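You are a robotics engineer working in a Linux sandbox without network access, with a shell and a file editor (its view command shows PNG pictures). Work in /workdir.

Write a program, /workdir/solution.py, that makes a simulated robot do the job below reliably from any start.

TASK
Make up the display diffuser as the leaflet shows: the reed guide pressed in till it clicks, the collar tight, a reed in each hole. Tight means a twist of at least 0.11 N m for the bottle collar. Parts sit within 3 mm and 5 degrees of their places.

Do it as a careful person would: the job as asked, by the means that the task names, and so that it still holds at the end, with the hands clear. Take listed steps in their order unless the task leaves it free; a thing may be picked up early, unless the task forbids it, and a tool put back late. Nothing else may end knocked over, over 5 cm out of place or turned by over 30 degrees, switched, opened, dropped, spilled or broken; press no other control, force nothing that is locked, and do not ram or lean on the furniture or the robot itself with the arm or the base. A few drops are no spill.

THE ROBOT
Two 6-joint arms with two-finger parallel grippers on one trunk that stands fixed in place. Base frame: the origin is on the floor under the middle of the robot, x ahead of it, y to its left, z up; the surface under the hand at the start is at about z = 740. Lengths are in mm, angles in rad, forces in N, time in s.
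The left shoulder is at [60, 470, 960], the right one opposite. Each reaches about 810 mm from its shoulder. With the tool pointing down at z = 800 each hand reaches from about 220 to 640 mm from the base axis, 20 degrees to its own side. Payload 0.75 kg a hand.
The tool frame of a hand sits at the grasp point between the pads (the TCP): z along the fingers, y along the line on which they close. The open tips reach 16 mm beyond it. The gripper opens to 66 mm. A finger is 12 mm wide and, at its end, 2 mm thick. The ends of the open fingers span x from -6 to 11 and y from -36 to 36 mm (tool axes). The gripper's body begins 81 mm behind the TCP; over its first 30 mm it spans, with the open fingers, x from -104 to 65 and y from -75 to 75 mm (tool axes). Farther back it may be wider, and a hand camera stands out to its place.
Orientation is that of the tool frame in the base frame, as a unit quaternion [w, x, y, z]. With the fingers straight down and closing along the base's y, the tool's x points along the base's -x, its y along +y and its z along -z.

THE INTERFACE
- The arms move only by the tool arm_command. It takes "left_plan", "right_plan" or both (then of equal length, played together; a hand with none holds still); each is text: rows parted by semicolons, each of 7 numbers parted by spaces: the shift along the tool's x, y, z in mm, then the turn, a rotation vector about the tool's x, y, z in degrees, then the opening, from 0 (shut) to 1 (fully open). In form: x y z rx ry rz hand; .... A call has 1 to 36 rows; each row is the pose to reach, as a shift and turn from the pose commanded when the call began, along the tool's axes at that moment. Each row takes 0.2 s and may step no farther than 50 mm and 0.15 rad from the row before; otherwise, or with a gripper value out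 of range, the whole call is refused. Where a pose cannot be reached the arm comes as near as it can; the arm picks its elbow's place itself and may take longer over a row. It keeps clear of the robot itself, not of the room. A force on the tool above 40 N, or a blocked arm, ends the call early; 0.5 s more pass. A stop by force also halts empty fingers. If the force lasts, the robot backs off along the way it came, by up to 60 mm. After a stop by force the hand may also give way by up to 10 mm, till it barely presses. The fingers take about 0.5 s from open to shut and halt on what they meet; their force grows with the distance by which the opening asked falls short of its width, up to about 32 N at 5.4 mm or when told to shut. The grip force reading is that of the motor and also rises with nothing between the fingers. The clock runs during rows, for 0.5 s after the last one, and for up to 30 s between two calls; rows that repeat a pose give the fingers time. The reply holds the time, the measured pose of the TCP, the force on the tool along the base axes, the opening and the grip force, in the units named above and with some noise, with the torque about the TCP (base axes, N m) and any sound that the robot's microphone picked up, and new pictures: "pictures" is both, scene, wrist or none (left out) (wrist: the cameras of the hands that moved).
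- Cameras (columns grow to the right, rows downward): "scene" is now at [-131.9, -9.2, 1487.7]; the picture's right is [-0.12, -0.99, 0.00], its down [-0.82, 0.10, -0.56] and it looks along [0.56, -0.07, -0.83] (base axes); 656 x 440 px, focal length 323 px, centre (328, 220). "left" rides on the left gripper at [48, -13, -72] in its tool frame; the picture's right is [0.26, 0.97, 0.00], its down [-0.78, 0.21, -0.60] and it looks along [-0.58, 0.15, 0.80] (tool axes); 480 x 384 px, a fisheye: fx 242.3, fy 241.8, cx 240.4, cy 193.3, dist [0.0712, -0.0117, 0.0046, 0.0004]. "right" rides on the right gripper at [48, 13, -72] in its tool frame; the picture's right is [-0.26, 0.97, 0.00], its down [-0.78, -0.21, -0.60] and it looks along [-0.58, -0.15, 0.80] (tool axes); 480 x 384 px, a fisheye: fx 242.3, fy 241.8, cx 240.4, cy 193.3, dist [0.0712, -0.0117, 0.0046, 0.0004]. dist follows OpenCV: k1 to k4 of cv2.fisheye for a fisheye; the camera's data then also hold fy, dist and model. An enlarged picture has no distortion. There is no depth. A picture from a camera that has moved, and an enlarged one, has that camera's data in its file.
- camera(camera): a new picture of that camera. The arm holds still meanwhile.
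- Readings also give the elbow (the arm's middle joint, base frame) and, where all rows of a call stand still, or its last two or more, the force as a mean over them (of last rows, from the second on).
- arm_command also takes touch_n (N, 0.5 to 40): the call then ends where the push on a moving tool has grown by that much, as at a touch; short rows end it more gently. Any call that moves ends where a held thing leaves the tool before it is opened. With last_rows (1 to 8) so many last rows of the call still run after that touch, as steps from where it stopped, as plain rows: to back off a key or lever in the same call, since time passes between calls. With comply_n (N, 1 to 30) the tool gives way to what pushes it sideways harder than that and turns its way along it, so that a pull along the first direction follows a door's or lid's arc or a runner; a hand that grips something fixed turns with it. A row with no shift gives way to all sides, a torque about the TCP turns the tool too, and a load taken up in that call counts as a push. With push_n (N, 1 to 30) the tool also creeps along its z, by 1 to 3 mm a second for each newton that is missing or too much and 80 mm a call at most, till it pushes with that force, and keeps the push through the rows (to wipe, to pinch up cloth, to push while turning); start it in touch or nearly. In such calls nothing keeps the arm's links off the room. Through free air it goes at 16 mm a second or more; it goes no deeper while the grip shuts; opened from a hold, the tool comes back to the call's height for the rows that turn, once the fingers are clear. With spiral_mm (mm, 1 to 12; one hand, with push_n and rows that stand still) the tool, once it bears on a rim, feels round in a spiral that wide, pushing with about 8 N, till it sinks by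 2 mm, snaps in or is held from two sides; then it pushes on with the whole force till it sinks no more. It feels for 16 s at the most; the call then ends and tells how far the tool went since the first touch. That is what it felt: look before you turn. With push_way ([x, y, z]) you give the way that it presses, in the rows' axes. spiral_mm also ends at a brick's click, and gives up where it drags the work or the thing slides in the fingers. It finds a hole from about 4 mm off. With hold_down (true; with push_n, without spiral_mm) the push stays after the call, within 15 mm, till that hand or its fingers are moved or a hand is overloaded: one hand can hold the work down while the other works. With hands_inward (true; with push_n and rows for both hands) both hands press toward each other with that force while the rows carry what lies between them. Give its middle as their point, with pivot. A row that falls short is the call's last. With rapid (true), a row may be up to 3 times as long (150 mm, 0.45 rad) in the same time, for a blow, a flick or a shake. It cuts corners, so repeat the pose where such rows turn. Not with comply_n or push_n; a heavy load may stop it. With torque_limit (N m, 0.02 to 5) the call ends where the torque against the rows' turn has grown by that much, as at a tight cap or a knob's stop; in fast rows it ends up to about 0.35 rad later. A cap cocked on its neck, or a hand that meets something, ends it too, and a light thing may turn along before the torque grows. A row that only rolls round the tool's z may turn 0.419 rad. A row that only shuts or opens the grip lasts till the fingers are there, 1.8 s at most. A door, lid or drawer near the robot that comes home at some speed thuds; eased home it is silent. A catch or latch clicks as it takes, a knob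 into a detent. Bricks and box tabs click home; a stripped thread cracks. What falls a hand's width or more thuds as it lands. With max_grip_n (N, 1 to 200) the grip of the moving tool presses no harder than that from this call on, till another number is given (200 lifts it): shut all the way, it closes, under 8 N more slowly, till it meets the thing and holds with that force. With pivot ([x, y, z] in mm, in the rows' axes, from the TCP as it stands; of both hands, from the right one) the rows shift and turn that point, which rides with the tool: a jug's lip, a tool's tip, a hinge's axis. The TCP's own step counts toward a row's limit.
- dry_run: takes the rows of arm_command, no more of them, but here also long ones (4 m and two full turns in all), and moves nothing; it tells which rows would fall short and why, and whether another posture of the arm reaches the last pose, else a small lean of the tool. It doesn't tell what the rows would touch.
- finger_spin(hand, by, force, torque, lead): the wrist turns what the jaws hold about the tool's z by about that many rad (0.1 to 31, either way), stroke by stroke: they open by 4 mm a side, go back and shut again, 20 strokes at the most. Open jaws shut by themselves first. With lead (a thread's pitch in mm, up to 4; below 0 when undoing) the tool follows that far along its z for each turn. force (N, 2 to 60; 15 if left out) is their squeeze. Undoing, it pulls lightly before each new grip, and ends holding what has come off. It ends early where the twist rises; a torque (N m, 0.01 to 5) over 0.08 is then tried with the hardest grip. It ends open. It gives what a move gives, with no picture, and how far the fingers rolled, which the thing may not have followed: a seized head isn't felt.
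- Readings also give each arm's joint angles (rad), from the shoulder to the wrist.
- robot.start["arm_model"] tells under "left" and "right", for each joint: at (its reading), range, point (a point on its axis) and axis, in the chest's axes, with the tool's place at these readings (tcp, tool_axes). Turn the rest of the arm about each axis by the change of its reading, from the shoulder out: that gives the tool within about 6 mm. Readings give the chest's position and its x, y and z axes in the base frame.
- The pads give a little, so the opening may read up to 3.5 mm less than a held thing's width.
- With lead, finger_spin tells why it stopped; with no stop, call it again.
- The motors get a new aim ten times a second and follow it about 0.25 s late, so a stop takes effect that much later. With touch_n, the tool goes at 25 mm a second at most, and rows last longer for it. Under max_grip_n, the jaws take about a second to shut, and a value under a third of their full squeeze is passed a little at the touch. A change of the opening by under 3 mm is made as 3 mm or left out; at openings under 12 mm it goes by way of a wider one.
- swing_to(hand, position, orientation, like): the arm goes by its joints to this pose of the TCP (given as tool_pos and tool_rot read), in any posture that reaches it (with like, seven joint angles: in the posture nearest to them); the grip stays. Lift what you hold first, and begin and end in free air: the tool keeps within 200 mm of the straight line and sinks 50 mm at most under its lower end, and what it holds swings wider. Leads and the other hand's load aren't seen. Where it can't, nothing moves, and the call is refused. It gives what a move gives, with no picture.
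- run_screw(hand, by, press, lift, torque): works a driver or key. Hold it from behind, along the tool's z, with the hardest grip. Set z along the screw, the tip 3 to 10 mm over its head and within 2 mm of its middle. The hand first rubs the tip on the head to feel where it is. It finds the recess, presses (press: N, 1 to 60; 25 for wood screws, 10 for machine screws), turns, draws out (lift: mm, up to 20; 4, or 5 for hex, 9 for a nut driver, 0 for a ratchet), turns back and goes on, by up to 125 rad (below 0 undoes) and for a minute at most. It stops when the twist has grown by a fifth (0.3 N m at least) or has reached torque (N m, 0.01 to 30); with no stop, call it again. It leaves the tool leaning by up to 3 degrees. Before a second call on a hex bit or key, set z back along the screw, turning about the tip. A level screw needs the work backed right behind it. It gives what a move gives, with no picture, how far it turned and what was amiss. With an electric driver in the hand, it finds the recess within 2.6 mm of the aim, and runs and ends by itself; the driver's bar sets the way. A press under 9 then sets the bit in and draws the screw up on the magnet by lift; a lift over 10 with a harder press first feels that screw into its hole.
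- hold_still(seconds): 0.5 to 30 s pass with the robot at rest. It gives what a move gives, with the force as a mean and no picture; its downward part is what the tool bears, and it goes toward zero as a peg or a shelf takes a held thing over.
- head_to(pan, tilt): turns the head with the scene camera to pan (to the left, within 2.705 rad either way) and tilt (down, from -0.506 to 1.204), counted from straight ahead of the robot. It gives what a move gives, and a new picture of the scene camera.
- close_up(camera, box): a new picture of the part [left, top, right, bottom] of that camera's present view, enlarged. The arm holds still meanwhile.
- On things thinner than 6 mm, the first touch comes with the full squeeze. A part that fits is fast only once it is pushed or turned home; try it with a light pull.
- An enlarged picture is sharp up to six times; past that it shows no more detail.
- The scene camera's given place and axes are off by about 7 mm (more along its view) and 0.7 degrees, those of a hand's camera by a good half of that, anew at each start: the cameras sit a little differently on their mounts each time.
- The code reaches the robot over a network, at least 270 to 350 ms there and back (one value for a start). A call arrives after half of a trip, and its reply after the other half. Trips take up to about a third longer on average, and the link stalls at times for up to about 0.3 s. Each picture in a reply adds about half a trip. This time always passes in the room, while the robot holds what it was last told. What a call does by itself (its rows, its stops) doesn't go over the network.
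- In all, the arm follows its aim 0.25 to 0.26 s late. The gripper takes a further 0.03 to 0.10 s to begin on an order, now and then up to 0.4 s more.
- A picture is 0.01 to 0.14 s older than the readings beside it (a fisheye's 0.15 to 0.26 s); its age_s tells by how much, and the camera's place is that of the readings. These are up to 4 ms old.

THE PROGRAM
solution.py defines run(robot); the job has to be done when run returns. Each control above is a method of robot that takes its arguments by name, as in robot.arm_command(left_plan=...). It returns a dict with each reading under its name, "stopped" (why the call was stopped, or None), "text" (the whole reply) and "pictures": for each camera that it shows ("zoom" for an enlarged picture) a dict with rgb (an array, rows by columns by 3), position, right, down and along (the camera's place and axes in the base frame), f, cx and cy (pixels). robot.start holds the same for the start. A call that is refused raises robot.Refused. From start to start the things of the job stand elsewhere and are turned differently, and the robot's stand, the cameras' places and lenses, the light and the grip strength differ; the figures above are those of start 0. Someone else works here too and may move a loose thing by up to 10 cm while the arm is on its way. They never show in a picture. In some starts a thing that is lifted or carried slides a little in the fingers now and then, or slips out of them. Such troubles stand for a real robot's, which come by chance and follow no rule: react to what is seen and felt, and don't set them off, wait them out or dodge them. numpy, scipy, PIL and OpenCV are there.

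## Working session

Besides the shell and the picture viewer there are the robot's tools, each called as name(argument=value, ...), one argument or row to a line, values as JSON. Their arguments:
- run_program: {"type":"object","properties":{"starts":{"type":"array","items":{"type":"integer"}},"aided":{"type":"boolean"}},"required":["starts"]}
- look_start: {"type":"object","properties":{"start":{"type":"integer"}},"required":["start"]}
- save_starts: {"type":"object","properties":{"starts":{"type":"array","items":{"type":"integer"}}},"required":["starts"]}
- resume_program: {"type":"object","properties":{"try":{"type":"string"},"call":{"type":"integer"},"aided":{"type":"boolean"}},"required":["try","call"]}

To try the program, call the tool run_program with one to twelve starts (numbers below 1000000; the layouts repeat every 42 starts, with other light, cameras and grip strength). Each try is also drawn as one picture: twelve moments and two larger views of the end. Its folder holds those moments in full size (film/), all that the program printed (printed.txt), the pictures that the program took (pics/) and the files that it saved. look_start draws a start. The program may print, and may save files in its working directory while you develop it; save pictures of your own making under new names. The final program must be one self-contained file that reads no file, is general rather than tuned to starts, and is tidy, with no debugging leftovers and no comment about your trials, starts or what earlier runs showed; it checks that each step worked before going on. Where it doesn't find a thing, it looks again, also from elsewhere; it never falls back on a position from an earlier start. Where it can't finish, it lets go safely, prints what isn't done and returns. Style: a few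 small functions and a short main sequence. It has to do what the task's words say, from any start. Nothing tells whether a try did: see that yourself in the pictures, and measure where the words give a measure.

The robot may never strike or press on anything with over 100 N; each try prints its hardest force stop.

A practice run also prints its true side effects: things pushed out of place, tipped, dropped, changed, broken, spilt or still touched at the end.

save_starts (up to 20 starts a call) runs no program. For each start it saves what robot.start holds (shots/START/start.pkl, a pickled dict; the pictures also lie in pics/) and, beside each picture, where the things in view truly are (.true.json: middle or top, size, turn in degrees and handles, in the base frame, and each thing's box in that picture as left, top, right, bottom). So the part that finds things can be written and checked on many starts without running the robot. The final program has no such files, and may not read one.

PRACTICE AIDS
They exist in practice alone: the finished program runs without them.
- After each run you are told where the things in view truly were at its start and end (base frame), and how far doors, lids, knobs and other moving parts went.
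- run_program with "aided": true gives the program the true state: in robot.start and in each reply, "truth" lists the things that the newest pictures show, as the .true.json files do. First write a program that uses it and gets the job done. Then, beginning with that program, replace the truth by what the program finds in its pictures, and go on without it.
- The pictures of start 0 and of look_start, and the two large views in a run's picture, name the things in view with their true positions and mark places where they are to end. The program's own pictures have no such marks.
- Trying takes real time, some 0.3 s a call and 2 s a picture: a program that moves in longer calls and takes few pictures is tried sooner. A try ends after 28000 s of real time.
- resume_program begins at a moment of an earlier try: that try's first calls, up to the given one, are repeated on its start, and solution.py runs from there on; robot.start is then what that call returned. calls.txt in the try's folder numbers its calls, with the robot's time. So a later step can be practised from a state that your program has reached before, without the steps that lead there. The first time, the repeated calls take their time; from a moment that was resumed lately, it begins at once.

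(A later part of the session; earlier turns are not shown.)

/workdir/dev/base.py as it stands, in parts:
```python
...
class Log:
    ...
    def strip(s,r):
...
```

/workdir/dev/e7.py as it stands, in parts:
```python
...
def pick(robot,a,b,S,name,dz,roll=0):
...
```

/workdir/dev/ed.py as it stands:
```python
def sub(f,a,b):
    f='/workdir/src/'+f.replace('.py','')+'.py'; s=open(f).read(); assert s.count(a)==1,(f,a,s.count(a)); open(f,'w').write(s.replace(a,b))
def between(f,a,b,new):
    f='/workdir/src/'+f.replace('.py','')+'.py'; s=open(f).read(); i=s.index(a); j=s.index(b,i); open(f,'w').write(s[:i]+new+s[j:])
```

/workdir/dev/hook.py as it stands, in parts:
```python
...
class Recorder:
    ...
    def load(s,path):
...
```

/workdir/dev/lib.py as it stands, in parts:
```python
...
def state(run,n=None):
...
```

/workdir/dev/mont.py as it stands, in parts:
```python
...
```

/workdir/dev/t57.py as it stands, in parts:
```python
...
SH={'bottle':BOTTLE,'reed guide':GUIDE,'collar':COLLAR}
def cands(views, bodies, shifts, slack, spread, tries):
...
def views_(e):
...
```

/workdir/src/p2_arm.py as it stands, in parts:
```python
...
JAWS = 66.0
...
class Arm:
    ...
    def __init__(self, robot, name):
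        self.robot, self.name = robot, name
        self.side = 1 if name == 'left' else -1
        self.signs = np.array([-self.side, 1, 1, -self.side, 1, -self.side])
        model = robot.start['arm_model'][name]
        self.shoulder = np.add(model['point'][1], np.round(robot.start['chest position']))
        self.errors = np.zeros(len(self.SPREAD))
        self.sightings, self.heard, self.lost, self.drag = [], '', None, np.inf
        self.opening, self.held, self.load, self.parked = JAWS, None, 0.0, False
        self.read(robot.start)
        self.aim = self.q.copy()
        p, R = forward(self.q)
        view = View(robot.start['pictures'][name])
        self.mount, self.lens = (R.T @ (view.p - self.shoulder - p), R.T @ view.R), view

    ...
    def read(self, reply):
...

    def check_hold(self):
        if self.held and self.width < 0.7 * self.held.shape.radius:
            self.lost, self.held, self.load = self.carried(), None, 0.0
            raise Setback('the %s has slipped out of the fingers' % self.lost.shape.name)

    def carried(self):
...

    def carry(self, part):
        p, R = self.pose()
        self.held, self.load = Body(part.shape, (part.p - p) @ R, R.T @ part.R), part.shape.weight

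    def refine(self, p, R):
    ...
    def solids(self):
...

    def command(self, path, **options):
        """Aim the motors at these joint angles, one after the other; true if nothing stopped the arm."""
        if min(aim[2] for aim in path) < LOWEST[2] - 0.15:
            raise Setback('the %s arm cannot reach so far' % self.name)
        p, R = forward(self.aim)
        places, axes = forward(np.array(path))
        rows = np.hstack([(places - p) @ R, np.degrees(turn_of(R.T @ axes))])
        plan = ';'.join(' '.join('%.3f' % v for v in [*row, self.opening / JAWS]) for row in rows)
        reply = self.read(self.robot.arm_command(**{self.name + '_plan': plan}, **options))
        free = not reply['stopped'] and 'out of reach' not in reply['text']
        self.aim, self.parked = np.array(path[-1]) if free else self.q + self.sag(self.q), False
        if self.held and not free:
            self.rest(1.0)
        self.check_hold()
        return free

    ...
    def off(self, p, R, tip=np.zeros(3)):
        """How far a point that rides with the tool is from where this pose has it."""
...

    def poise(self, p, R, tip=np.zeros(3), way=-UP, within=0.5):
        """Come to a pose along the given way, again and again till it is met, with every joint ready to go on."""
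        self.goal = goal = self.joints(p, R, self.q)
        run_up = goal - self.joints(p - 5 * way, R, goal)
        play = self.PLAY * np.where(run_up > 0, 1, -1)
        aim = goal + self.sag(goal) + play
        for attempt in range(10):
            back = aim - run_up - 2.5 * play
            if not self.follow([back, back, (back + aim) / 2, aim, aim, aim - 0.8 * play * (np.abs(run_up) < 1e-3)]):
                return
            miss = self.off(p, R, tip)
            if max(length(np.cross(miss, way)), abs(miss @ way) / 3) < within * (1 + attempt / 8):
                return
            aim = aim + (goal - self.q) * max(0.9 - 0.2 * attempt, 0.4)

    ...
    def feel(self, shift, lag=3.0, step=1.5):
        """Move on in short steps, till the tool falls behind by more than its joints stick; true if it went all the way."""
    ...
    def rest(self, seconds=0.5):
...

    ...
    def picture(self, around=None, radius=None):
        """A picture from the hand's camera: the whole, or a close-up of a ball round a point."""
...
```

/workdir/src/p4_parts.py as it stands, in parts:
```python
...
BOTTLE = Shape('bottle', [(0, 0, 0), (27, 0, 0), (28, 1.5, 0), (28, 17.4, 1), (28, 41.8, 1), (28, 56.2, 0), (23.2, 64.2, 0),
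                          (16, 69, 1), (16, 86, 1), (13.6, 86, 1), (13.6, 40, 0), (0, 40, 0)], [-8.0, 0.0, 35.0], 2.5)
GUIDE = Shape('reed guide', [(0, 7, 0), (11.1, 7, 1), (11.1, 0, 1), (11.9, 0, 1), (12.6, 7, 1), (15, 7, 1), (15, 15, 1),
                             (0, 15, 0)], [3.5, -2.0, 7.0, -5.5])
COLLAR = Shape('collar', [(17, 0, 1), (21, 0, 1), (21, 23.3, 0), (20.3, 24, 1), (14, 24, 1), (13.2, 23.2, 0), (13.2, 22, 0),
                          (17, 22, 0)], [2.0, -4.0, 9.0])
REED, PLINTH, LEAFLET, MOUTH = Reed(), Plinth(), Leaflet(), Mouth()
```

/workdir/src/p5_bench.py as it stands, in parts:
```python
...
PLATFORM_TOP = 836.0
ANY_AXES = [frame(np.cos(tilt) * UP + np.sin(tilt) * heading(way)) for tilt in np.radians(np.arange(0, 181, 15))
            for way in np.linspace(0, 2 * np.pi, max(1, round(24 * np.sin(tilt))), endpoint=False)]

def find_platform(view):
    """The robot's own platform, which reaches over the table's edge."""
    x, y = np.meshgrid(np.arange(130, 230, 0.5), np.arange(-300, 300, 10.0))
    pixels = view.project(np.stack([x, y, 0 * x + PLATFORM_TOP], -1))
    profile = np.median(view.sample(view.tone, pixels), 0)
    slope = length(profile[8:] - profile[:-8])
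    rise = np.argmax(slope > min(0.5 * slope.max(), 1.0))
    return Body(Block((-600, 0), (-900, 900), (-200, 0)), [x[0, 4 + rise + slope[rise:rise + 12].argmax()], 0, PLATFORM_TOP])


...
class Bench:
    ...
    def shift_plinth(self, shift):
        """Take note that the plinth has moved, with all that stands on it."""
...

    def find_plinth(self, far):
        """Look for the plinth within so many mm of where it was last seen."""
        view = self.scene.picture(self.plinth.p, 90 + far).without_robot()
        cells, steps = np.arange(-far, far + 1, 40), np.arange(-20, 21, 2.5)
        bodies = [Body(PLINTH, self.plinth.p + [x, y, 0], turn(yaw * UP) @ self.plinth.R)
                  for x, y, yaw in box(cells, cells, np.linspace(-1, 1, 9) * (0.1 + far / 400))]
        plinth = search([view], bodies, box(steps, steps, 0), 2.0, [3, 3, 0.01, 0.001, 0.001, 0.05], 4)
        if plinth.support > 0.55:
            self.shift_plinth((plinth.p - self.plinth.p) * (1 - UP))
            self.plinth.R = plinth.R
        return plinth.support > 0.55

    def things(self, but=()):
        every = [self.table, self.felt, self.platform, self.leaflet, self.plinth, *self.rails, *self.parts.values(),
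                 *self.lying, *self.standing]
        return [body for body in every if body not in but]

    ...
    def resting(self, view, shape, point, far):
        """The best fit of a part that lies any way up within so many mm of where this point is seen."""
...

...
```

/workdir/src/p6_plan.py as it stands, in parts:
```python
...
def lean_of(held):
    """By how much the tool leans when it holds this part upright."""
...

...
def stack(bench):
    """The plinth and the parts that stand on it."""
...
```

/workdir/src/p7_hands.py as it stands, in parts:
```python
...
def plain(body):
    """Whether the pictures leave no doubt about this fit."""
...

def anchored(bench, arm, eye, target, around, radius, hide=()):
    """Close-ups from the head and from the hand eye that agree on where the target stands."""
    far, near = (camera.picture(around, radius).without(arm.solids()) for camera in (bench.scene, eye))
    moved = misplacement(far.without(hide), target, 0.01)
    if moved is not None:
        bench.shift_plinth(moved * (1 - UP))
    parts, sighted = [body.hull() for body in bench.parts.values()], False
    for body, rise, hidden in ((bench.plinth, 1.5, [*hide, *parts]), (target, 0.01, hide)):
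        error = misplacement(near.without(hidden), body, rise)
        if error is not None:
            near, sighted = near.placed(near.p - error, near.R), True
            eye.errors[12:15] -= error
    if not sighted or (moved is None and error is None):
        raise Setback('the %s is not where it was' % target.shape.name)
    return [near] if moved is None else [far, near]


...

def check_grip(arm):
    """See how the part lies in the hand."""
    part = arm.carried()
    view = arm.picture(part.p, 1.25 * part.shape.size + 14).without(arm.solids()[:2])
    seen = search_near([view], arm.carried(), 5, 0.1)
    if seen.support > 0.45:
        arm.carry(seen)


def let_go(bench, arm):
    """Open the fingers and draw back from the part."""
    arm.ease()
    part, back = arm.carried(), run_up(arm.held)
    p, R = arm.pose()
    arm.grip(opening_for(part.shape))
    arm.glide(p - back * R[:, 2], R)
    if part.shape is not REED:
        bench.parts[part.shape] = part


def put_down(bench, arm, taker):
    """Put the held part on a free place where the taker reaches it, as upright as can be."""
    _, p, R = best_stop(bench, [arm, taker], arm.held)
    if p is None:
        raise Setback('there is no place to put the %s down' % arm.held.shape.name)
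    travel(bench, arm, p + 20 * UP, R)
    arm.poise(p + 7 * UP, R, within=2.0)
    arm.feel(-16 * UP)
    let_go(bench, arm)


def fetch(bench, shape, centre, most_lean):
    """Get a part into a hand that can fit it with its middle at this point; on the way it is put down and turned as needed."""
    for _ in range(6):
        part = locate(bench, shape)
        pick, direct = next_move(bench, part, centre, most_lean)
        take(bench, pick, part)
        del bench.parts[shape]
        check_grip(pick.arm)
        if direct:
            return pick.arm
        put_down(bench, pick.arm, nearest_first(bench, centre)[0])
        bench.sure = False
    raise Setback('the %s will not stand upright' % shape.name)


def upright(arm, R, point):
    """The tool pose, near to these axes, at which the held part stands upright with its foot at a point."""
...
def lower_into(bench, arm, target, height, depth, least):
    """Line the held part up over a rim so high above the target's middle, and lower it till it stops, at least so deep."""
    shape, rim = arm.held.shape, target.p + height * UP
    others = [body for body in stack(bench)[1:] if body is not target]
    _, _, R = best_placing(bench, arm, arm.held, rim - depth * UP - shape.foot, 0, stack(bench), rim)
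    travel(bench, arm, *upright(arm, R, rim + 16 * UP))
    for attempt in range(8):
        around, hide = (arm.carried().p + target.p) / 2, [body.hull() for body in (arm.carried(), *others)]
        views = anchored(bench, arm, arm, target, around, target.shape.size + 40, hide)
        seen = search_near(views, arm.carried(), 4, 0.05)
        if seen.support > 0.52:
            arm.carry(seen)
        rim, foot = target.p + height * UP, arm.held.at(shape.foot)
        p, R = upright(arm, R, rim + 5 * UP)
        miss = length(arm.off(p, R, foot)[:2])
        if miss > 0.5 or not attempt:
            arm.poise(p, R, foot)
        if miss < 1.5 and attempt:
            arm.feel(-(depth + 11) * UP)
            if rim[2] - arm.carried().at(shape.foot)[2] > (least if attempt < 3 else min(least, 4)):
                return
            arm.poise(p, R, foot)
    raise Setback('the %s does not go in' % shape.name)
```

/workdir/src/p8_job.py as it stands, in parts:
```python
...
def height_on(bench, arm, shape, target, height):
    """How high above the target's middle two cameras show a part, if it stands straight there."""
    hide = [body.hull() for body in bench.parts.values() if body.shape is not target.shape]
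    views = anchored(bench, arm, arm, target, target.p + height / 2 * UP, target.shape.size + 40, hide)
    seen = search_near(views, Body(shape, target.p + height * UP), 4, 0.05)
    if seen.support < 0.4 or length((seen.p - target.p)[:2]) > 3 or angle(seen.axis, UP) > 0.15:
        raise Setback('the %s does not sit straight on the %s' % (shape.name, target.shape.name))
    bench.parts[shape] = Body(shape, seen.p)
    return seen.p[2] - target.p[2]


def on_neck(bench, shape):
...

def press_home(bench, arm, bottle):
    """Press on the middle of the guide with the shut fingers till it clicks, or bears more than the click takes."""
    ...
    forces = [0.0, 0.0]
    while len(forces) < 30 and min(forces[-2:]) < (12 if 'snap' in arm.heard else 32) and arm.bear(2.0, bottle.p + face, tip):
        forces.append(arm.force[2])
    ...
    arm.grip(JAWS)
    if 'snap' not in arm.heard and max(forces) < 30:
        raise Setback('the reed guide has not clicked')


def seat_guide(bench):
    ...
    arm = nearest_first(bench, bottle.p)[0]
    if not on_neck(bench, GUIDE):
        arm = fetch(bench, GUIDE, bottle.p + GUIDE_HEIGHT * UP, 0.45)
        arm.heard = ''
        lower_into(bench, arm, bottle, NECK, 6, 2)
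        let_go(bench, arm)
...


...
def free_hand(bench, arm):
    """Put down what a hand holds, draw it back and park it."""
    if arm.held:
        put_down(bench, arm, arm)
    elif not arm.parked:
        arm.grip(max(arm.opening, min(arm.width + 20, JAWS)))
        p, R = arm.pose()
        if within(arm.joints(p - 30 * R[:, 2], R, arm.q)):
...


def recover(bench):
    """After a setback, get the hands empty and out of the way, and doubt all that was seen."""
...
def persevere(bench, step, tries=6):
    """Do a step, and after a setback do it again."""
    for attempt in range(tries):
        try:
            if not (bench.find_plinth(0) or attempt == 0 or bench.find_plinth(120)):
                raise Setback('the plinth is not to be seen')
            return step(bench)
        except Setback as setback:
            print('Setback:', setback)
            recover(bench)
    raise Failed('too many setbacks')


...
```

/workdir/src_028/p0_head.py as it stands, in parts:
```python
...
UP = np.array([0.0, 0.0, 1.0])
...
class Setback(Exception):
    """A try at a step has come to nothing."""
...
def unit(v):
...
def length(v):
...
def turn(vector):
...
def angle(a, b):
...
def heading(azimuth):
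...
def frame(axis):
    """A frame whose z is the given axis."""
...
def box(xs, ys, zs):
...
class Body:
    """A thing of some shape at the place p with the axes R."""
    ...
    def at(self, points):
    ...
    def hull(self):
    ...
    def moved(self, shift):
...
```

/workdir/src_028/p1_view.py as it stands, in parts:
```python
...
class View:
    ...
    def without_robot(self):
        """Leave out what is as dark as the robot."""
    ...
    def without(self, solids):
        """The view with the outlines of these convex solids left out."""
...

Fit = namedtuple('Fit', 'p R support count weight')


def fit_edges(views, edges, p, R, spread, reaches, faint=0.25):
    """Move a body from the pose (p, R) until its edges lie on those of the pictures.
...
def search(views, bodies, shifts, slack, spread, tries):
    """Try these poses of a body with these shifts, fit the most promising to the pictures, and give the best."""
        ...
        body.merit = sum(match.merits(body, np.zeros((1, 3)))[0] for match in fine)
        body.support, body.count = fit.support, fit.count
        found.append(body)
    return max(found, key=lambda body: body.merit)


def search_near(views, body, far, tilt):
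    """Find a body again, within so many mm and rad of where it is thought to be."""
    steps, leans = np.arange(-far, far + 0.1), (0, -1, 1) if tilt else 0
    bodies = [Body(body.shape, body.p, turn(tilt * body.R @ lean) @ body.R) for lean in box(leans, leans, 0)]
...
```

```bash
cd /workdir/dev; cat > t58.py <<'E'
from t57 import *
E=pickle.load(open('/tmp/E.pkl','rb'))
def near(views, body, far, tilt):
    steps, leans = np.arange(-far, far + 0.1), (0, -1, 1) if tilt else 0
    bodies = [Body(body.shape, body.p, turn(tilt * body.R @ lean) @ body.R) for lean in box(leans, leans, 0)]
    shifts = box(steps, steps, steps if len(views) > 1 else 0.6 * steps[::far]) @ frame(unit(body.p - views[-1].p)).T
    return cands(views, bodies, shifts, 0.8, [2, 2, 2] + [0.001 + 0.6 * tilt] * 3, 5)
def wide(views, body):
    bodies=[Body(body.shape,body.p,body.R@R) for R in ANY_AXES if R[2,2]>0.7]
    st=np.arange(-6,6.1,1.5)
    return cands(views,bodies,box(st,st,np.arange(-45,6,1.5) if body.shape is BOTTLE else st),1.2,[2,2,2,.1,.1,.1],10)
out=[]
for i,e in enumerate(E):
    if e['who'] not in ('check_grip','lower_into','height_on') or (e['run']=='028_start2' and e['n']!=1279): continue
    if i%2 and e['run'] not in('029_start6','029_start1','028_start8','028_start2','029_start7'): continue
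    V=views_(e); b=Body(SH[e['name']],e['p0'],e['R0']); t=time.time()
    C=near(V,b,*{'check_grip':(5,.1)}.get(e['who'],(4,.05))); t1=time.time(); W=wide(V,b); t2=time.time()
    out.append((e['run'],e['n'],e['who'],e['name'],e['tilt'],[(w,c.merit,c.support,c.count,np.degrees(angle(c.axis,UP)),c.p-e['c'],np.degrees(angle(c.axis,b.axis))) for w,cs in enumerate((C,W)) for c in cs],t1-t,t2-t1))
pickle.dump(out,open('/tmp/C.pkl','wb')); print(len(out),np.mean([o[-2:] for o in out],0))
E
time python3 t58.py
cat > t59.py <<'E'
import pickle,numpy as np
C=pickle.load(open('/tmp/C.pkl','rb'))
def bad(o,c): return abs(c[4]-o[4])>5 or np.linalg.norm(c[5])>4.5
for name,f in [('merit',lambda c:c[1]),('m+s',lambda c:c[1]+c[2]),('m+3s',lambda c:c[1]+3*c[2]),('m+6s',lambda c:c[1]+6*c[2]),('m*s',lambda c:c[1]*c[2]),('s',lambda c:c[2])]:
    for pen in (0,.3,.6,9):
        n=0;err=[]
        for o in C:
            c=max(o[5],key=lambda c:f(c)-pen*c[0]*(.2 if name=='s' else 1)); n+=bad(o,c); err.append(min(abs(c[4]-o[4]),5))
        print(name,pen,n,'%.2f'%np.mean(err),end=' | ')
    print()
f=lambda c:c[1]+3*c[2]-.3*c[0]
for o in C:
    c=max(o[5],key=f)
    if bad(o,c) or c[0]:
        g=[c for c in o[5] if not bad(o,c)]; g=max(g,key=f) if g else None
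        fm=lambda c:'w%d m%.1f s%.2f n%d t%.0f %s'%(*c[:5],c[5].round(1)) if c else None
        print('BAD' if bad(o,c) else 'ok ',*o[:5],fm(c),'|',fm(g) if bad(o,c) else fm(max([c for c in o[5] if not c[0]],key=f)))
E
python3 t59.py
```

```text
282 [0.28 0.52]
merit 0 24 0.94 | merit 0.3 11 0.75 | merit 0.6 9 0.72 | merit 9 19 0.83 | 
m+s 0 19 0.86 | m+s 0.3 12 0.76 | m+s 0.6 8 0.70 | m+s 9 19 0.83 | 
m+3s 0 18 0.82 | m+3s 0.3 12 0.70 | m+3s 0.6 7 0.64 | m+3s 9 18 0.76 | 
m+6s 0 18 0.81 | m+6s 0.3 14 0.74 | m+6s 0.6 10 0.69 | m+6s 9 17 0.75 | 
m*s 0 18 0.80 | m*s 0.3 11 0.69 | m*s 0.6 7 0.63 | m*s 9 18 0.76 | 
s 0 17 0.77 | s 0.3 11 0.70 | s 0.6 8 0.64 | s 9 17 0.76 | 
ok  028_start10 428 lower_into collar 0 w1 m8.0 s0.72 n277 t1 [-0.1 -0.   1.5] | w0 m7.6 s0.74 n283 t0 [ 0.  -0.2  1.3]
ok  028_start13 167 check_grip bottle 0 w1 m2.9 s0.54 n114 t1 [ 0.1 -0.5  1.3] | w0 m2.3 s0.59 n111 t1 [ 0.4 -0.9  1.2]
BAD 028_start14 269 check_grip reed guide 90 w0 m3.2 s0.96 n45 t91 [ 3.1  3.7 -0.9] | None
ok  028_start2 1279 height_on collar 34 w1 m1.6 s0.41 n239 t31 [-2.4  0.1  2.8] | w0 m-0.9 s0.27 n281 t5 [-5.3 -0.1  3.3]
ok  028_start5 632 check_grip bottle 91 w1 m3.0 s0.61 n106 t92 [-0.3  1.   1.3] | w0 m2.7 s0.50 n107 t91 [ 1.5  1.  -0. ]
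ok  028_start5 882 check_grip bottle 90 w1 m2.9 s0.59 n100 t90 [0.1 0.8 1. ] | w0 m2.3 s0.50 n107 t90 [ 2.8  0.1 -1.2]
ok  028_start8 420 check_grip collar 34 w1 m5.0 s0.75 n173 t35 [-0.7 -1.3  1.5] | w0 m3.3 s0.36 n182 t8 [-4.2 -0.1 -4. ]
BAD 029_start1 153 check_grip bottle 0 w1 m0.4 s0.48 n86 t30 [4.3 0.9 7.9] | None
BAD 029_start1 158 lower_into bottle 2 w1 m4.4 s0.54 n264 t1 [-2.9 -0.6  4.6] | None
ok  029_start1 164 lower_into bottle 11 w1 m6.5 s0.72 n277 t12 [0.4 0.3 0.2] | w0 m-0.1 s0.30 n210 t6 [ 4.7  0.8 37.2]
BAD 029_start1 171 lower_into bottle 10 w1 m3.8 s0.52 n287 t14 [ 4.9  1.5 -5.9] | None
ok  029_start1 178 lower_into bottle 3 w1 m3.6 s0.49 n268 t1 [-1.4 -0.   3.6] | w0 m0.7 s0.35 n209 t4 [ 1.7 -0.1 37.6]
ok  029_start1 185 lower_into bottle 2 w1 m5.7 s0.74 n273 t2 [ 0.9 -1.3 -0. ] | w0 m0.3 s0.41 n211 t5 [ 2.5 -1.7 36.9]
ok  029_start1 192 lower_into bottle 1 w1 m5.5 s0.76 n273 t1 [ 1.3 -0.5  0.5] | w0 m0.7 s0.42 n210 t4 [ 2.7 -0.4 37.3]
ok  029_start1 199 lower_into bottle 0 w1 m5.5 s0.70 n272 t1 [ 1.6 -0.8  0.4] | w0 m0.6 s0.40 n210 t3 [ 2.8 -2.3 40. ]
ok  029_start1 206 lower_into bottle 0 w1 m5.5 s0.69 n272 t1 [ 1.3 -1.1  0.3] | w0 m0.5 s0.44 n213 t4 [ 2.7 -1.1 36.5]
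BAD 029_start12 305 lower_into reed guide 0 w1 m4.3 s0.82 n66 t42 [ 3.   0.4 -1.2] | w0 m3.7 s0.88 n80 t1 [-0.8 -0.1  1.2]
BAD 029_start12 328 lower_into reed guide 2 w1 m4.2 s0.78 n63 t44 [3.3 1.2 0.1] | w0 m3.7 s0.84 n80 t0 [-0.5  0.2  1.9]
BAD 029_start15 446 height_on collar 0 w0 m6.7 s0.48 n373 t2 [-3.9  0.2  4.4] | w0 m6.5 s0.47 n376 t1 [-2.6  0.6  3. ]
ok  029_start18 160 check_grip bottle 0 w1 m3.0 s0.64 n115 t1 [-0.4 -1.   0.6] | w0 m2.6 s0.53 n116 t0 [-1.2 -1.   0.4]
ok  029_start18 171 lower_into bottle 1 w1 m6.7 s0.69 n293 t0 [0.3 0.4 0.6] | w0 m6.4 s0.68 n296 t0 [0.3 0.4 0.6]
ok  029_start4 178 lower_into bottle 0 w1 m4.1 s0.61 n219 t0 [-0.1  0.4  0.6] | w0 m3.7 s0.62 n218 t0 [-0.1  0.4  0.6]
ok  029_start6 242 lower_into reed guide 17 w1 m5.0 s0.95 n95 t17 [ 0.1 -0.5  1.2] | w0 m4.0 s0.58 n90 t4 [ 0.9 -0.6 -0.5]
ok  029_start6 250 lower_into reed guide 19 w1 m4.6 s0.96 n93 t19 [-0.1  0.2  1.1] | w0 m3.3 s0.57 n82 t4 [ 0.8 -0.2 -0.8]
ok  029_start6 270 height_on reed guide 29 w1 m7.9 s0.92 n140 t29 [ 0.7 -0.1  0.6] | w0 m4.4 s0.50 n123 t4 [ 1.8 -0.  -1.1]
ok  029_start6 298 height_on reed guide 30 w1 m8.0 s0.86 n144 t30 [-0.8  0.8  1.7] | w0 m4.8 s0.44 n128 t7 [-0.5  1.1 -0.7]
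BAD 029_start7 224 lower_into reed guide 0 w1 m3.6 s0.72 n67 t38 [ 2.  -0.4 -0.3] | w0 m3.3 s0.67 n70 t1 [-1.1  0.2  1.4]
BAD 029_start7 241 lower_into reed guide 2 w1 m3.4 s0.80 n64 t37 [ 1.7 -0.7  0.2] | w0 m3.1 s0.72 n67 t1 [-1.7  0.4  3.2]
BAD 029_start7 281 lower_into reed guide 0 w1 m3.8 s0.87 n46 t36 [ 2.  -0.2  0.5] | w0 m3.0 s0.73 n67 t0 [-1.1  0.2  3.3]
BAD 029_start7 288 lower_into reed guide 3 w1 m3.6 s0.76 n49 t36 [ 1.4 -1.   0.4] | w0 m3.5 s0.62 n69 t2 [-1.6 -0.7  2.1]
ok  029_start7 392 check_grip reed guide 1 w1 m1.8 s0.83 n42 t0 [-0.4  0.6  2.6] | w0 m1.5 s0.73 n41 t0 [-0.5  0.6  2.7]
BAD 029_start7 443 height_on reed guide 0 w0 m7.0 s0.63 n119 t5 [1.1 0.8 0.4] | w0 m7.0 s0.61 n121 t4 [1.1 0.6 0.4]
ok  029_start9 160 check_grip bottle 14 w1 m4.6 s0.73 n171 t13 [0.3 0.3 2.3] | w0 m4.3 s0.70 n171 t13 [0.3 0.3 2.3]
real	3m47.312s
user	4m15.280s
sys	0m10.799s
```

```bash
cd /workdir/dev; cp -r ../src ../src_029; python3 - <<'E'
from ed import *
# choice among fits
sub('p1_view',"""        body.support, body.count = fit.support, fit.count
        found.append(body)
    return max(found, key=lambda body: body.merit)
""","""        body.support, body.count = fit.support, fit.count
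        found.append(body)
    return max(found, key=worth)


def worth(body):
    return body.merit + 3 * body.support
""")
sub('p1_view',"""Fit = namedtuple('Fit', 'p R support count weight')
""","""Fit = namedtuple('Fit', 'p R support count weight')
ANY_AXES = [frame(np.cos(tilt) * UP + np.sin(tilt) * heading(way)) for tilt in np.radians(np.arange(0, 181, 15))
            for way in np.linspace(0, 2 * np.pi, max(1, round(24 * np.sin(tilt))), endpoint=False)]
""")
between('p5_bench',"ANY_AXES = [","\n\ndef find_platform","")
s=open('/workdir/src/p1_view.py').read()
s+='''

def search_again(views, body, sunk=6):
    """Find a body close to where it is thought to be, unless it is plainly seen to have tipped, or sunk by up to so much."""
    steps = np.arange(-6, 6.1, 1.5)
    tipped = [Body(body.shape, body.p, body.R @ R) for R in ANY_AXES if R[2, 2] > 0.7]
    other = search(views, tipped, box(steps, steps, np.arange(-sunk, 6.1, 1.5)), 1.2, [2, 2, 2, 0.1, 0.1, 0.1], 10)
    near, far = (search_near(views, guess, 4, 0.05) for guess in (body, other))
    alike = angle(far.axis, body.axis) < 0.15 and length(far.p - body.p) < 6
    return far if worth(far) > worth(near) + (0.3 if alike else 1.6) else near
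'''
open('/workdir/src/p1_view.py','w').write(s)
# slips
sub('p2_arm',"""    def check_hold(self):
        if self.held and self.width < 0.7 * self.held.shape.radius:
            self.lost, self.held, self.load = self.carried(), None, 0.0
            raise Setback('the %s has slipped out of the fingers' % self.lost.shape.name)
""","""    def check_hold(self, slipped=False):
        if self.held and self.width < 0.7 * self.held.shape.radius:
            self.lost, self.held, self.load = self.carried(), None, 0.0
            raise Setback('the %s has slipped out of the fingers' % self.lost.shape.name)
        if self.held and (slipped or abs(self.width - self.span) > 3):
            self.span = self.width
            raise Setback('the %s has slid in the fingers' % self.held.shape.name)
""")
sub('p2_arm',"""        self.held, self.load = Body(part.shape, (part.p - p) @ R, R.T @ part.R), part.shape.weight
""","""        self.held, self.load, self.span = Body(part.shape, (part.p - p) @ R, R.T @ part.R), part.shape.weight, self.width
""")
sub('p2_arm',"self.opening, self.held, self.load, self.parked = JAWS, None, 0.0, False","self.opening, self.held, self.span, self.load, self.parked = JAWS, None, 0.0, 0.0, False")
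sub('p2_arm',"""            self.rest(1.0)
        self.check_hold()
""","""            self.read(self.robot.hold_still(seconds=1.0))
        self.check_hold('left the tool' in reply['text'])
""")
sub('p2_arm',"""(np.abs(run_up) < 1e-3)]):
                return
""","""(np.abs(run_up) < 1e-3)]):
                raise Setback('the %s hand was stopped' % self.name)
""")
# plinth
between('p5_bench',"    def find_plinth(self, far):","    def things(","")
sub('p7_hands',"""def anchored(bench""",'''def find_plinth(bench):
    """Look for the plinth where it was last seen, or else round about."""
    plinth, spread = bench.plinth, [3, 3, 0.01, 0.001, 0.001, 0.05]
    cells, rough, fine = np.arange(-120, 121, 40), np.arange(-20, 21, 2.5), np.arange(-8, 9)

    def fitted(view, guess):
        hidden = [body.hull() + guess.p - plinth.p for body in stack(bench)[1:]]
        return search([view.without(hidden)], [guess], box(fine, fine, 0), 1.0, spread, 1)

    seen = fitted(bench.scene.picture(plinth.p, 90).without_robot(), plinth)
    if seen.support < 0.65:
        view = bench.scene.picture(plinth.p, 210).without_robot()
        guesses = [Body(PLINTH, plinth.p + [x, y, 0], turn(yaw * UP) @ plinth.R)
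                   for x, y, yaw in box(cells, cells, np.linspace(-0.4, 0.4, 9))]
        guess = search([view], guesses, box(rough, rough, 0), 2.0, spread, 4)
        seen = max((fitted(view, guess.moved(shift)) for shift in box((0, -16, 16), 0, 0)), key=worth)
    if seen.support > 0.65:
        bench.shift_plinth((seen.p - plinth.p) * (1 - UP))
        plinth.R = seen.R


def anchored(bench''')
sub('p8_job',"""            if not (bench.find_plinth(0) or attempt == 0 or bench.find_plinth(120)):
                raise Setback('the plinth is not to be seen')
            return step(bench)
        except Setback as setback:
            print('Setback:', setback)
            recover(bench)
""","""            return step(bench)
        except Setback as setback:
            print('Setback:', setback)
            recover(bench)
            find_plinth(bench)
""")
sub('p8_job',"    for attempt in range(tries):\n        try:\n            return step","    for _ in range(tries):\n        try:\n            return step")
# grip checks
between('p7_hands',"def check_grip(arm):","def let_go",'''def check_grip(arm):
    """See how the part lies in the hand; true if it was made out."""
    part = arm.carried()
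    view = arm.picture(part.p, 1.25 * part.shape.size + 14).without(arm.solids()[:2])
    seen = search_again([view], arm.carried(), part.shape.height / 2)
    made_out = seen.support > 0.45 and seen.merit > 1.2
    if made_out:
        arm.carry(seen)
    return made_out


''')
sub('p7_hands',"    arm.feel(-16 * UP)\n    let_go","    arm.feel(-60 * UP)\n    let_go")
sub('p7_hands',"        if direct:\n","        if direct and abs(lean_of(pick.arm.held)) < most_lean + 0.15:\n")
between('p7_hands',"    for attempt in range(8):\n        around, hide","    raise Setback('the %s does not go in'",'''    nudge = np.zeros(3)
    for attempt in range(10):
        part = arm.carried()
        hide = [body.hull() for body in (part, *others)]
        seen = search_again(anchored(bench, arm, arm, target, (part.p + target.p) / 2, target.shape.size + 40, hide),
                            arm.carried(), shape.height / 2)
        slid = length(seen.p - arm.carried().p) > 10 or angle(seen.axis, part.axis) > 0.35
        if seen.support > 0.52:
            arm.carry(seen)
        if slid or seen.merit < 1.2:
            raise Setback('the %s does not lie in the fingers as it did' % shape.name)
        rim, foot = target.p + height * UP, arm.held.at(shape.foot)
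        p, R = upright(arm, R, rim + 5 * UP + nudge)
        miss = length(arm.off(p, R, foot)[:2])
        if miss > 0.5 or not attempt:
            arm.poise(p, R, foot)
        if miss < 1.5 and attempt:
            arm.feel(-(depth + 11) * UP)
            if rim[2] - arm.carried().at(shape.foot)[2] > (least if attempt < 3 else min(least, 4)):
                return
            nudge = turn(2.4 * UP) @ nudge if nudge.any() else -1.1 * unit(arm.off(p, R, foot) * (1 - UP))
            arm.poise(*upright(arm, R, rim + 5 * UP + nudge), foot)
''')
sub('p8_job',"""    if arm.held:
        put_down(bench, arm, arm)
""","""    if arm.held:
        if arm.held.shape is not REED and not check_grip(arm):
            arm.carry(arm.carried().moved(-arm.held.shape.height / 2 * UP))
        put_down(bench, arm, arm)
""")
sub('p8_job',"""    seen = search_near(views, Body(shape, target.p + height * UP), 4, 0.05)
    if seen.support < 0.4 or length((seen.p - target.p)[:2]) > 3 or angle(seen.axis, UP) > 0.15:
""","""    seen = search_again(views, Body(shape, target.p + height * UP))
    if seen.support < 0.35 or seen.merit < 2.5 or length((seen.p - target.p)[:2]) > 4 or angle(seen.axis, UP) > 0.2:
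""")
sub('p8_job',"""def press_home(bench""",'''def clicked(bench):
    return any('snap' in arm.heard for arm in bench.arms)


def press_home(bench''')
sub('p8_job',"(12 if 'snap' in arm.heard else 32)","(12 if clicked(bench) else 32)")
sub('p8_job',"if 'snap' not in arm.heard and max(forces) < 30","if not clicked(bench) and max(forces) < 30")
sub('p8_job',"    if not on_neck(bench, GUIDE):\n","    if not clicked(bench) and not on_neck(bench, GUIDE):\n")
sub('p8_job',"        arm.heard = ''\n","")
E
cd ..; grep -h "fit check_grip\|fit lower_into\|fit height_on" runs/02[89]_*/trace.txt | sed 's/.*fit \([a-z_]*\) \([12]\) \([a-z ]*\)@.* m\([-0-9.]*\) s\([0-9.]*\) .*/\1 \2 \3|\4|\5/' | python3 -c "
import sys,collections,numpy as np
D=collections.defaultdict(list)
for l in sys.stdin:
    k,m,s=l.strip().split('|'); D[k].append((float(m),float(s)))
for k,v in sorted(D.items()):
    v=np.array(v); print(k,len(v),'m',np.sort(v[:,0])[:10],'s',np.sort(v[:,1])[:10])
"
```

```text
check_grip 1 bottle 59 m [0.1 1.8 2.1 2.4 2.4 2.5 2.5 2.5 2.6 2.6] s [0.4  0.5  0.51 0.52 0.53 0.54 0.54 0.54 0.55 0.57]
check_grip 1 collar 36 m [3.2 3.3 3.9 4.3 4.3 4.5 4.5 4.5 4.5 4.5] s [0.37 0.59 0.61 0.62 0.64 0.65 0.66 0.7  0.73 0.73]
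check_grip 1 reed guide 45 m [1.7 1.8 1.8 1.9 1.9 1.9 2.2 2.2 2.3 2.3] s [0.36 0.64 0.64 0.66 0.74 0.76 0.78 0.8  0.81 0.81]
height_on 1 collar 1 m [5.8] s [0.88]
height_on 2 bottle 23 m [7.1 7.2 7.8 7.8 8.2 8.4 8.5 8.6 9.  9. ] s [0.64 0.66 0.66 0.67 0.73 0.73 0.73 0.74 0.74 0.74]
height_on 2 collar 129 m [-1.1  4.4  5.   5.2  5.2  5.3  5.5  5.5  5.8  5.8] s [0.25 0.37 0.42 0.52 0.54 0.54 0.55 0.56 0.57 0.57]
height_on 2 reed guide 46 m [4.6 4.7 6.5 6.5 7.1 7.1 7.1 7.1 7.2 7.2] s [0.42 0.57 0.6  0.61 0.74 0.77 0.8  0.82 0.84 0.85]
lower_into 1 reed guide 4 m [0. 0. 0. 0.] s [0. 0. 0. 0.]
lower_into 2 bottle 74 m [-0.1  0.1  0.2  0.4  0.5  0.6  0.7  1.   3.4  3.8] s [0.29 0.31 0.33 0.34 0.35 0.36 0.39 0.4  0.55 0.58]
lower_into 2 collar 50 m [3.1 4.  4.2 4.3 4.5 4.6 4.7 4.8 4.9 5.1] s [0.54 0.6  0.61 0.61 0.61 0.61 0.62 0.62 0.63 0.64]
lower_into 2 reed guide 79 m [1.7 1.9 2.  2.  2.1 2.1 2.1 2.2 2.3 2.3] s [0.47 0.48 0.49 0.49 0.51 0.52 0.53 0.56 0.57 0.57]
```

```bash
cd /workdir/dev; cat > t60.py <<'E'
from t57 import *
E=pickle.load(open('/tmp/E.pkl','rb')); seen=set(); G=globals(); new=worth
res=[]
mode=sys.argv[1]
for e in E:
    if e['who']!='inspect' or (e['run'],e['n']) in seen: continue
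    seen.add((e['run'],e['n']))
    if e['run']=='028_start2' or e['name']=='bottle' and len(seen)%3: continue
    B=state(e['run'],e['n']); view=views_(e)[0]; shape=SH[e['name']]; guess=Body(shape,e['p0'],e['R0'])
    G['worth']=new if mode=='new' else (lambda b:b.merit)
    rivals = [shape] if shape is BOTTLE else [GUIDE, COLLAR]
    rough = [guess] + [B.resting(view, rival, guess.p, 0.3 * shape.height + 8) for rival in rivals]
    fs = [search_near([view], body, 12 if body is guess else 4, 0.08) for body in rough]
    part = max(fs, key=new if mode=='new' else lambda body: body.merit + body.support)
    ok=part.shape is shape and plain(part); there=length(e['c']-guess.p)<25
    tl=np.degrees(angle(part.axis,UP)); good=abs(tl-e['tilt'])<6 and length(part.p-e['c'])<7
    res.append((ok,there,good))
    if (ok and not good) or (there and not ok): print(mode,e['run'],e['n'],e['name'],'ok',ok,part.shape.name,'m%.1f s%.2f tilt %.0f true %d'%(part.merit,part.support,tl,e['tilt']),(part.p-e['c']).round(1),flush=True)
print(mode,len(res),sum(a and c for a,b,c in res))
E
export OMP_NUM_THREADS=1 OPENBLAS_NUM_THREADS=1; (python3 t60.py old > /tmp/o.txt 2>&1 &  python3 t60.py new > /tmp/n.txt 2>&1; wait); cat /tmp/o.txt /tmp/n.txt
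```

```text
old 028_start10 154 collar ok True collar m5.2 s0.62 tilt 7 true 15 [-2.1  0.4  0.9]
old 028_start10 187 bottle ok False bottle m2.0 s0.54 tilt 149 true 0 [ 7.3 -5.1 -7.5]
old 028_start3 137 collar ok True collar m4.9 s0.67 tilt 11 true 18 [-1.   3.2  0.3]
old 029_start10 132 reed guide ok True reed guide m3.8 s0.72 tilt 72 true 71 [ 24.1 140.9 -10.3]
old 029_start6 125 reed guide ok True reed guide m4.2 s0.84 tilt 21 true 0 [0.6 0.3 4. ]
old 116 103
new 028_start10 154 collar ok True collar m5.2 s0.62 tilt 7 true 15 [-2.1  0.4  0.9]
new 028_start10 187 bottle ok False bottle m2.0 s0.54 tilt 149 true 0 [ 7.3 -5.1 -7.5]
new 028_start3 137 collar ok True collar m4.9 s0.67 tilt 11 true 18 [-1.   3.2  0.3]
new 029_start10 132 reed guide ok True reed guide m3.8 s0.72 tilt 72 true 71 [ 24.1 140.9 -10.3]
new 029_start6 125 reed guide ok True reed guide m4.2 s0.84 tilt 21 true 0 [0.6 0.3 4. ]
new 116 103
```

```bash
cd /workdir; awk '$1>=118 && $1<=160' runs/029_start10/trace.txt | grep -v travel | cut -c1-230; awk '$1>=200 && $1<=240' runs/029_start10/trace.txt | grep "inspect\|take\|PRINT" | cut -c1-230; ls runs/029_start10/f013*
```

```text
 122  288.9   fit inspect 1 reed guide@[221.5  42.  762. ] tilt 112.6 m1.7 s0.26 n164 d [-3.   0.1  0.6] TRUE [218.0, -172.0, 754.0] tilt 71 yaw -146.0 0.3s
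 122  288.9   fit inspect 1 reed guide@[235.5  54.8 762.4] tilt 70.5 m2.2 s0.46 n109 d [-0.4  4.1  1.1] TRUE [218.0, -172.0, 754.0] tilt 71 yaw -146.0 0.2s
 122  288.9   fit inspect 1 collar@[215.3  40.6 767. ] tilt 68.6 m1.4 s0.30 n119 d [-4.   1.1  2.5] TRUE [218.0, 6.0, 757.0] tilt 15 yaw -46.0 0.2s
 122  288.9  inspect(reed guide@[224.4 -29.2 761.9] tilt 118.3 m3.4 s0.84 n165)
 126  304.1   grip(right, 66.00) -> 
 132  318.6   fit inspect 1 reed guide@[217.6 -28.3 774.5] tilt 112.3 m1.5 s0.34 n164 d [-6.8  0.8 12.5] TRUE [218.0, -172.0, 754.0] tilt 71 yaw -146.0 0.3s
 132  318.6   fit inspect 1 reed guide@[241.1 -31.4 746.6] tilt 72.3 m3.2 s0.62 n125 d [ 0.5 -0.3 -1.6] TRUE [218.0, -172.0, 754.0] tilt 71 yaw -146.0 0.3s
 132  318.6   fit inspect 1 collar@[216.6 -34.6 762.4] tilt 66.8 m2.4 s0.36 n129 d [-3.7  0.1  0.9] TRUE [218.0, 6.0, 757.0] tilt 15 yaw -46.0 0.3s
 132  318.6  inspect(reed guide@[ 223.6 -161.5  760.2] tilt 120.5 m2.1 s0.57 n165)
 132  318.6   grip(right, 66.00) -> 
 137  330.2   fit inspect 1 reed guide@[ 208.5 -169.4  756.5] tilt 126.3 m1.2 s0.26 n176 d [-15.   -7.8  -3.6] TRUE [218.0, -172.0, 754.0] tilt 71 yaw -146.0 0.3s
 137  330.2   fit inspect 1 reed guide@[ 217.8 -171.1  754.9] tilt 70.6 m3.7 s0.82 n89 d [ 0.  -0.  -0.1] TRUE [218.0, -172.0, 754.0] tilt 71 yaw -146.0 0.2s
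 137  330.2   fit inspect 1 collar@[ 214.9 -159.6  768.5] tilt 112.5 m1.2 s0.26 n116 d [-2.5 -2.6  0.4] TRUE [218.0, 6.0, 757.0] tilt 15 yaw -46.0 0.2s
 137  330.2  = inspect reed guide@[ 217.8 -171.1  754.9] tilt 70.6 m3.7 s0.82 n89
 137  330.2 = locate reed guide@[ 217.8 -171.1  754.9] tilt 70.6 m3.7 s0.82 n89
 137  330.2 locate(collar)
 143  342.9  guesses([], collar, 10) -> [collar@[219.6   6.3 755.8] tilt 20.2 m2.4 s0.52 n190, collar@[209.9  47.5 764.2] tilt 62.4 m2.4 s0.40 n58, collar@[218.1 -35.1 764.2] tilt 117.9 m2.4 s0.74 n117]
 143  342.9  inspect(collar@[219.6   6.3 755.8] tilt 20.2 m2.4 s0.52 n190)
 143  342.9   grip(left, 66.00) -> 
 149  361.5   fit inspect 1 collar@[217.7   5.8 758.5] tilt 18.3 m5.7 s0.79 n199 d [-1.9 -0.5  2.6] TRUE [218.0, 6.0, 757.0] tilt 15 yaw -46.0 0.3s
 149  361.5   fit inspect 1 reed guide@[219.7   9.6 745.6] tilt 12.2 m3.5 s0.70 n66 d [-0.1  0.7  0.5] TRUE [218.0, -172.0, 754.0] tilt 71 yaw -146.0 0.2s
 149  361.5   fit inspect 1 collar@[216.9   5.6 758.3] tilt 13.4 m5.5 s0.75 n196 d [ 0.8 -1.   0.6] TRUE [218.0, 6.0, 757.0] tilt 15 yaw -46.0 0.2s
 149  361.5  = inspect collar@[217.7   5.8 758.5] tilt 18.3 m5.7 s0.79 n199
 149  361.5 = locate collar@[217.7   5.8 758.5] tilt 18.3 m5.7 s0.79 n199
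 149  361.5 KEPT seat_bottle
 149  361.5 STEP seat_bottle
 150  361.5 fit find_plinth 1 plinth@[340.1 -80.1 756. ] tilt 0.1 m3.2 s0.81 n104 d [-0.  0. -0.] TRUE [340.0, -80.0, 761.0] tilt 0 yaw -90.0 0.3s
 150  361.5 fetch(bottle, [340.1 -66.1 799. ], 0.75)
 150  361.5  locate(bottle)
 150  361.5  = locate bottle@[337.8 104.9 792.4] tilt 1.2 m4.2 s0.66 n204
 150  361.5  take(pick(right cost 0.5 lean 25 grip -8.0), bottle@[337.8 104.9 792.4] tilt 1.2 m4.2 s0.66 n204)
 154  378.8   grip(right, 66.00) -> 
 160  394.4   fit take 1 bottle@[336.5 105.4 793.6] tilt 0.1 m5.2 s0.82 n204 d [-1.3  0.5  1.1] TRUE [337.0, 105.0, 792.0] tilt 0 yaw -94.0 0.3s
 160  394.4   clasp(right, bottle@[336.5 105.4 793.6] tilt 0.1 m5.2 s0.82 n204, bottle@[ -2.4 -14.    3.7] tilt 155.0, z[ 0.18  0.38 -0.91])
 209  460.4  take(pick(right cost 1.2 lean 85 grip 3.5), reed guide@[ 217.8 -171.1  754.9] tilt 70.6 m3.7 s0.82 n89)
 215  477.8   fit take 1 reed guide@[ 218.6 -171.4  754.4] tilt 70.5 m5.2 s0.69 n163 d [ 0.8 -0.3 -0.5] TRUE [218.0, -172.0, 754.0] tilt 71 yaw -146.0 0.2s
runs/029_start10/f0132_007.jpg
runs/029_start10/f0132_008.jpg
runs/029_start10/f0132_009.jpg
runs/029_start10/f0137_010.jpg
runs/029_start10/f0137_011.jpg
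runs/029_start10/f0137_012.jpg
```

```bash
cd /workdir; python3 dev/mont.py 3 1 runs/029_start10/f0122_005.jpg runs/029_start10/f0132_008.jpg runs/029_start10/f0137_011.jpg runs/029_start6/f0125_*.jpg
```

```text
(no output)
```

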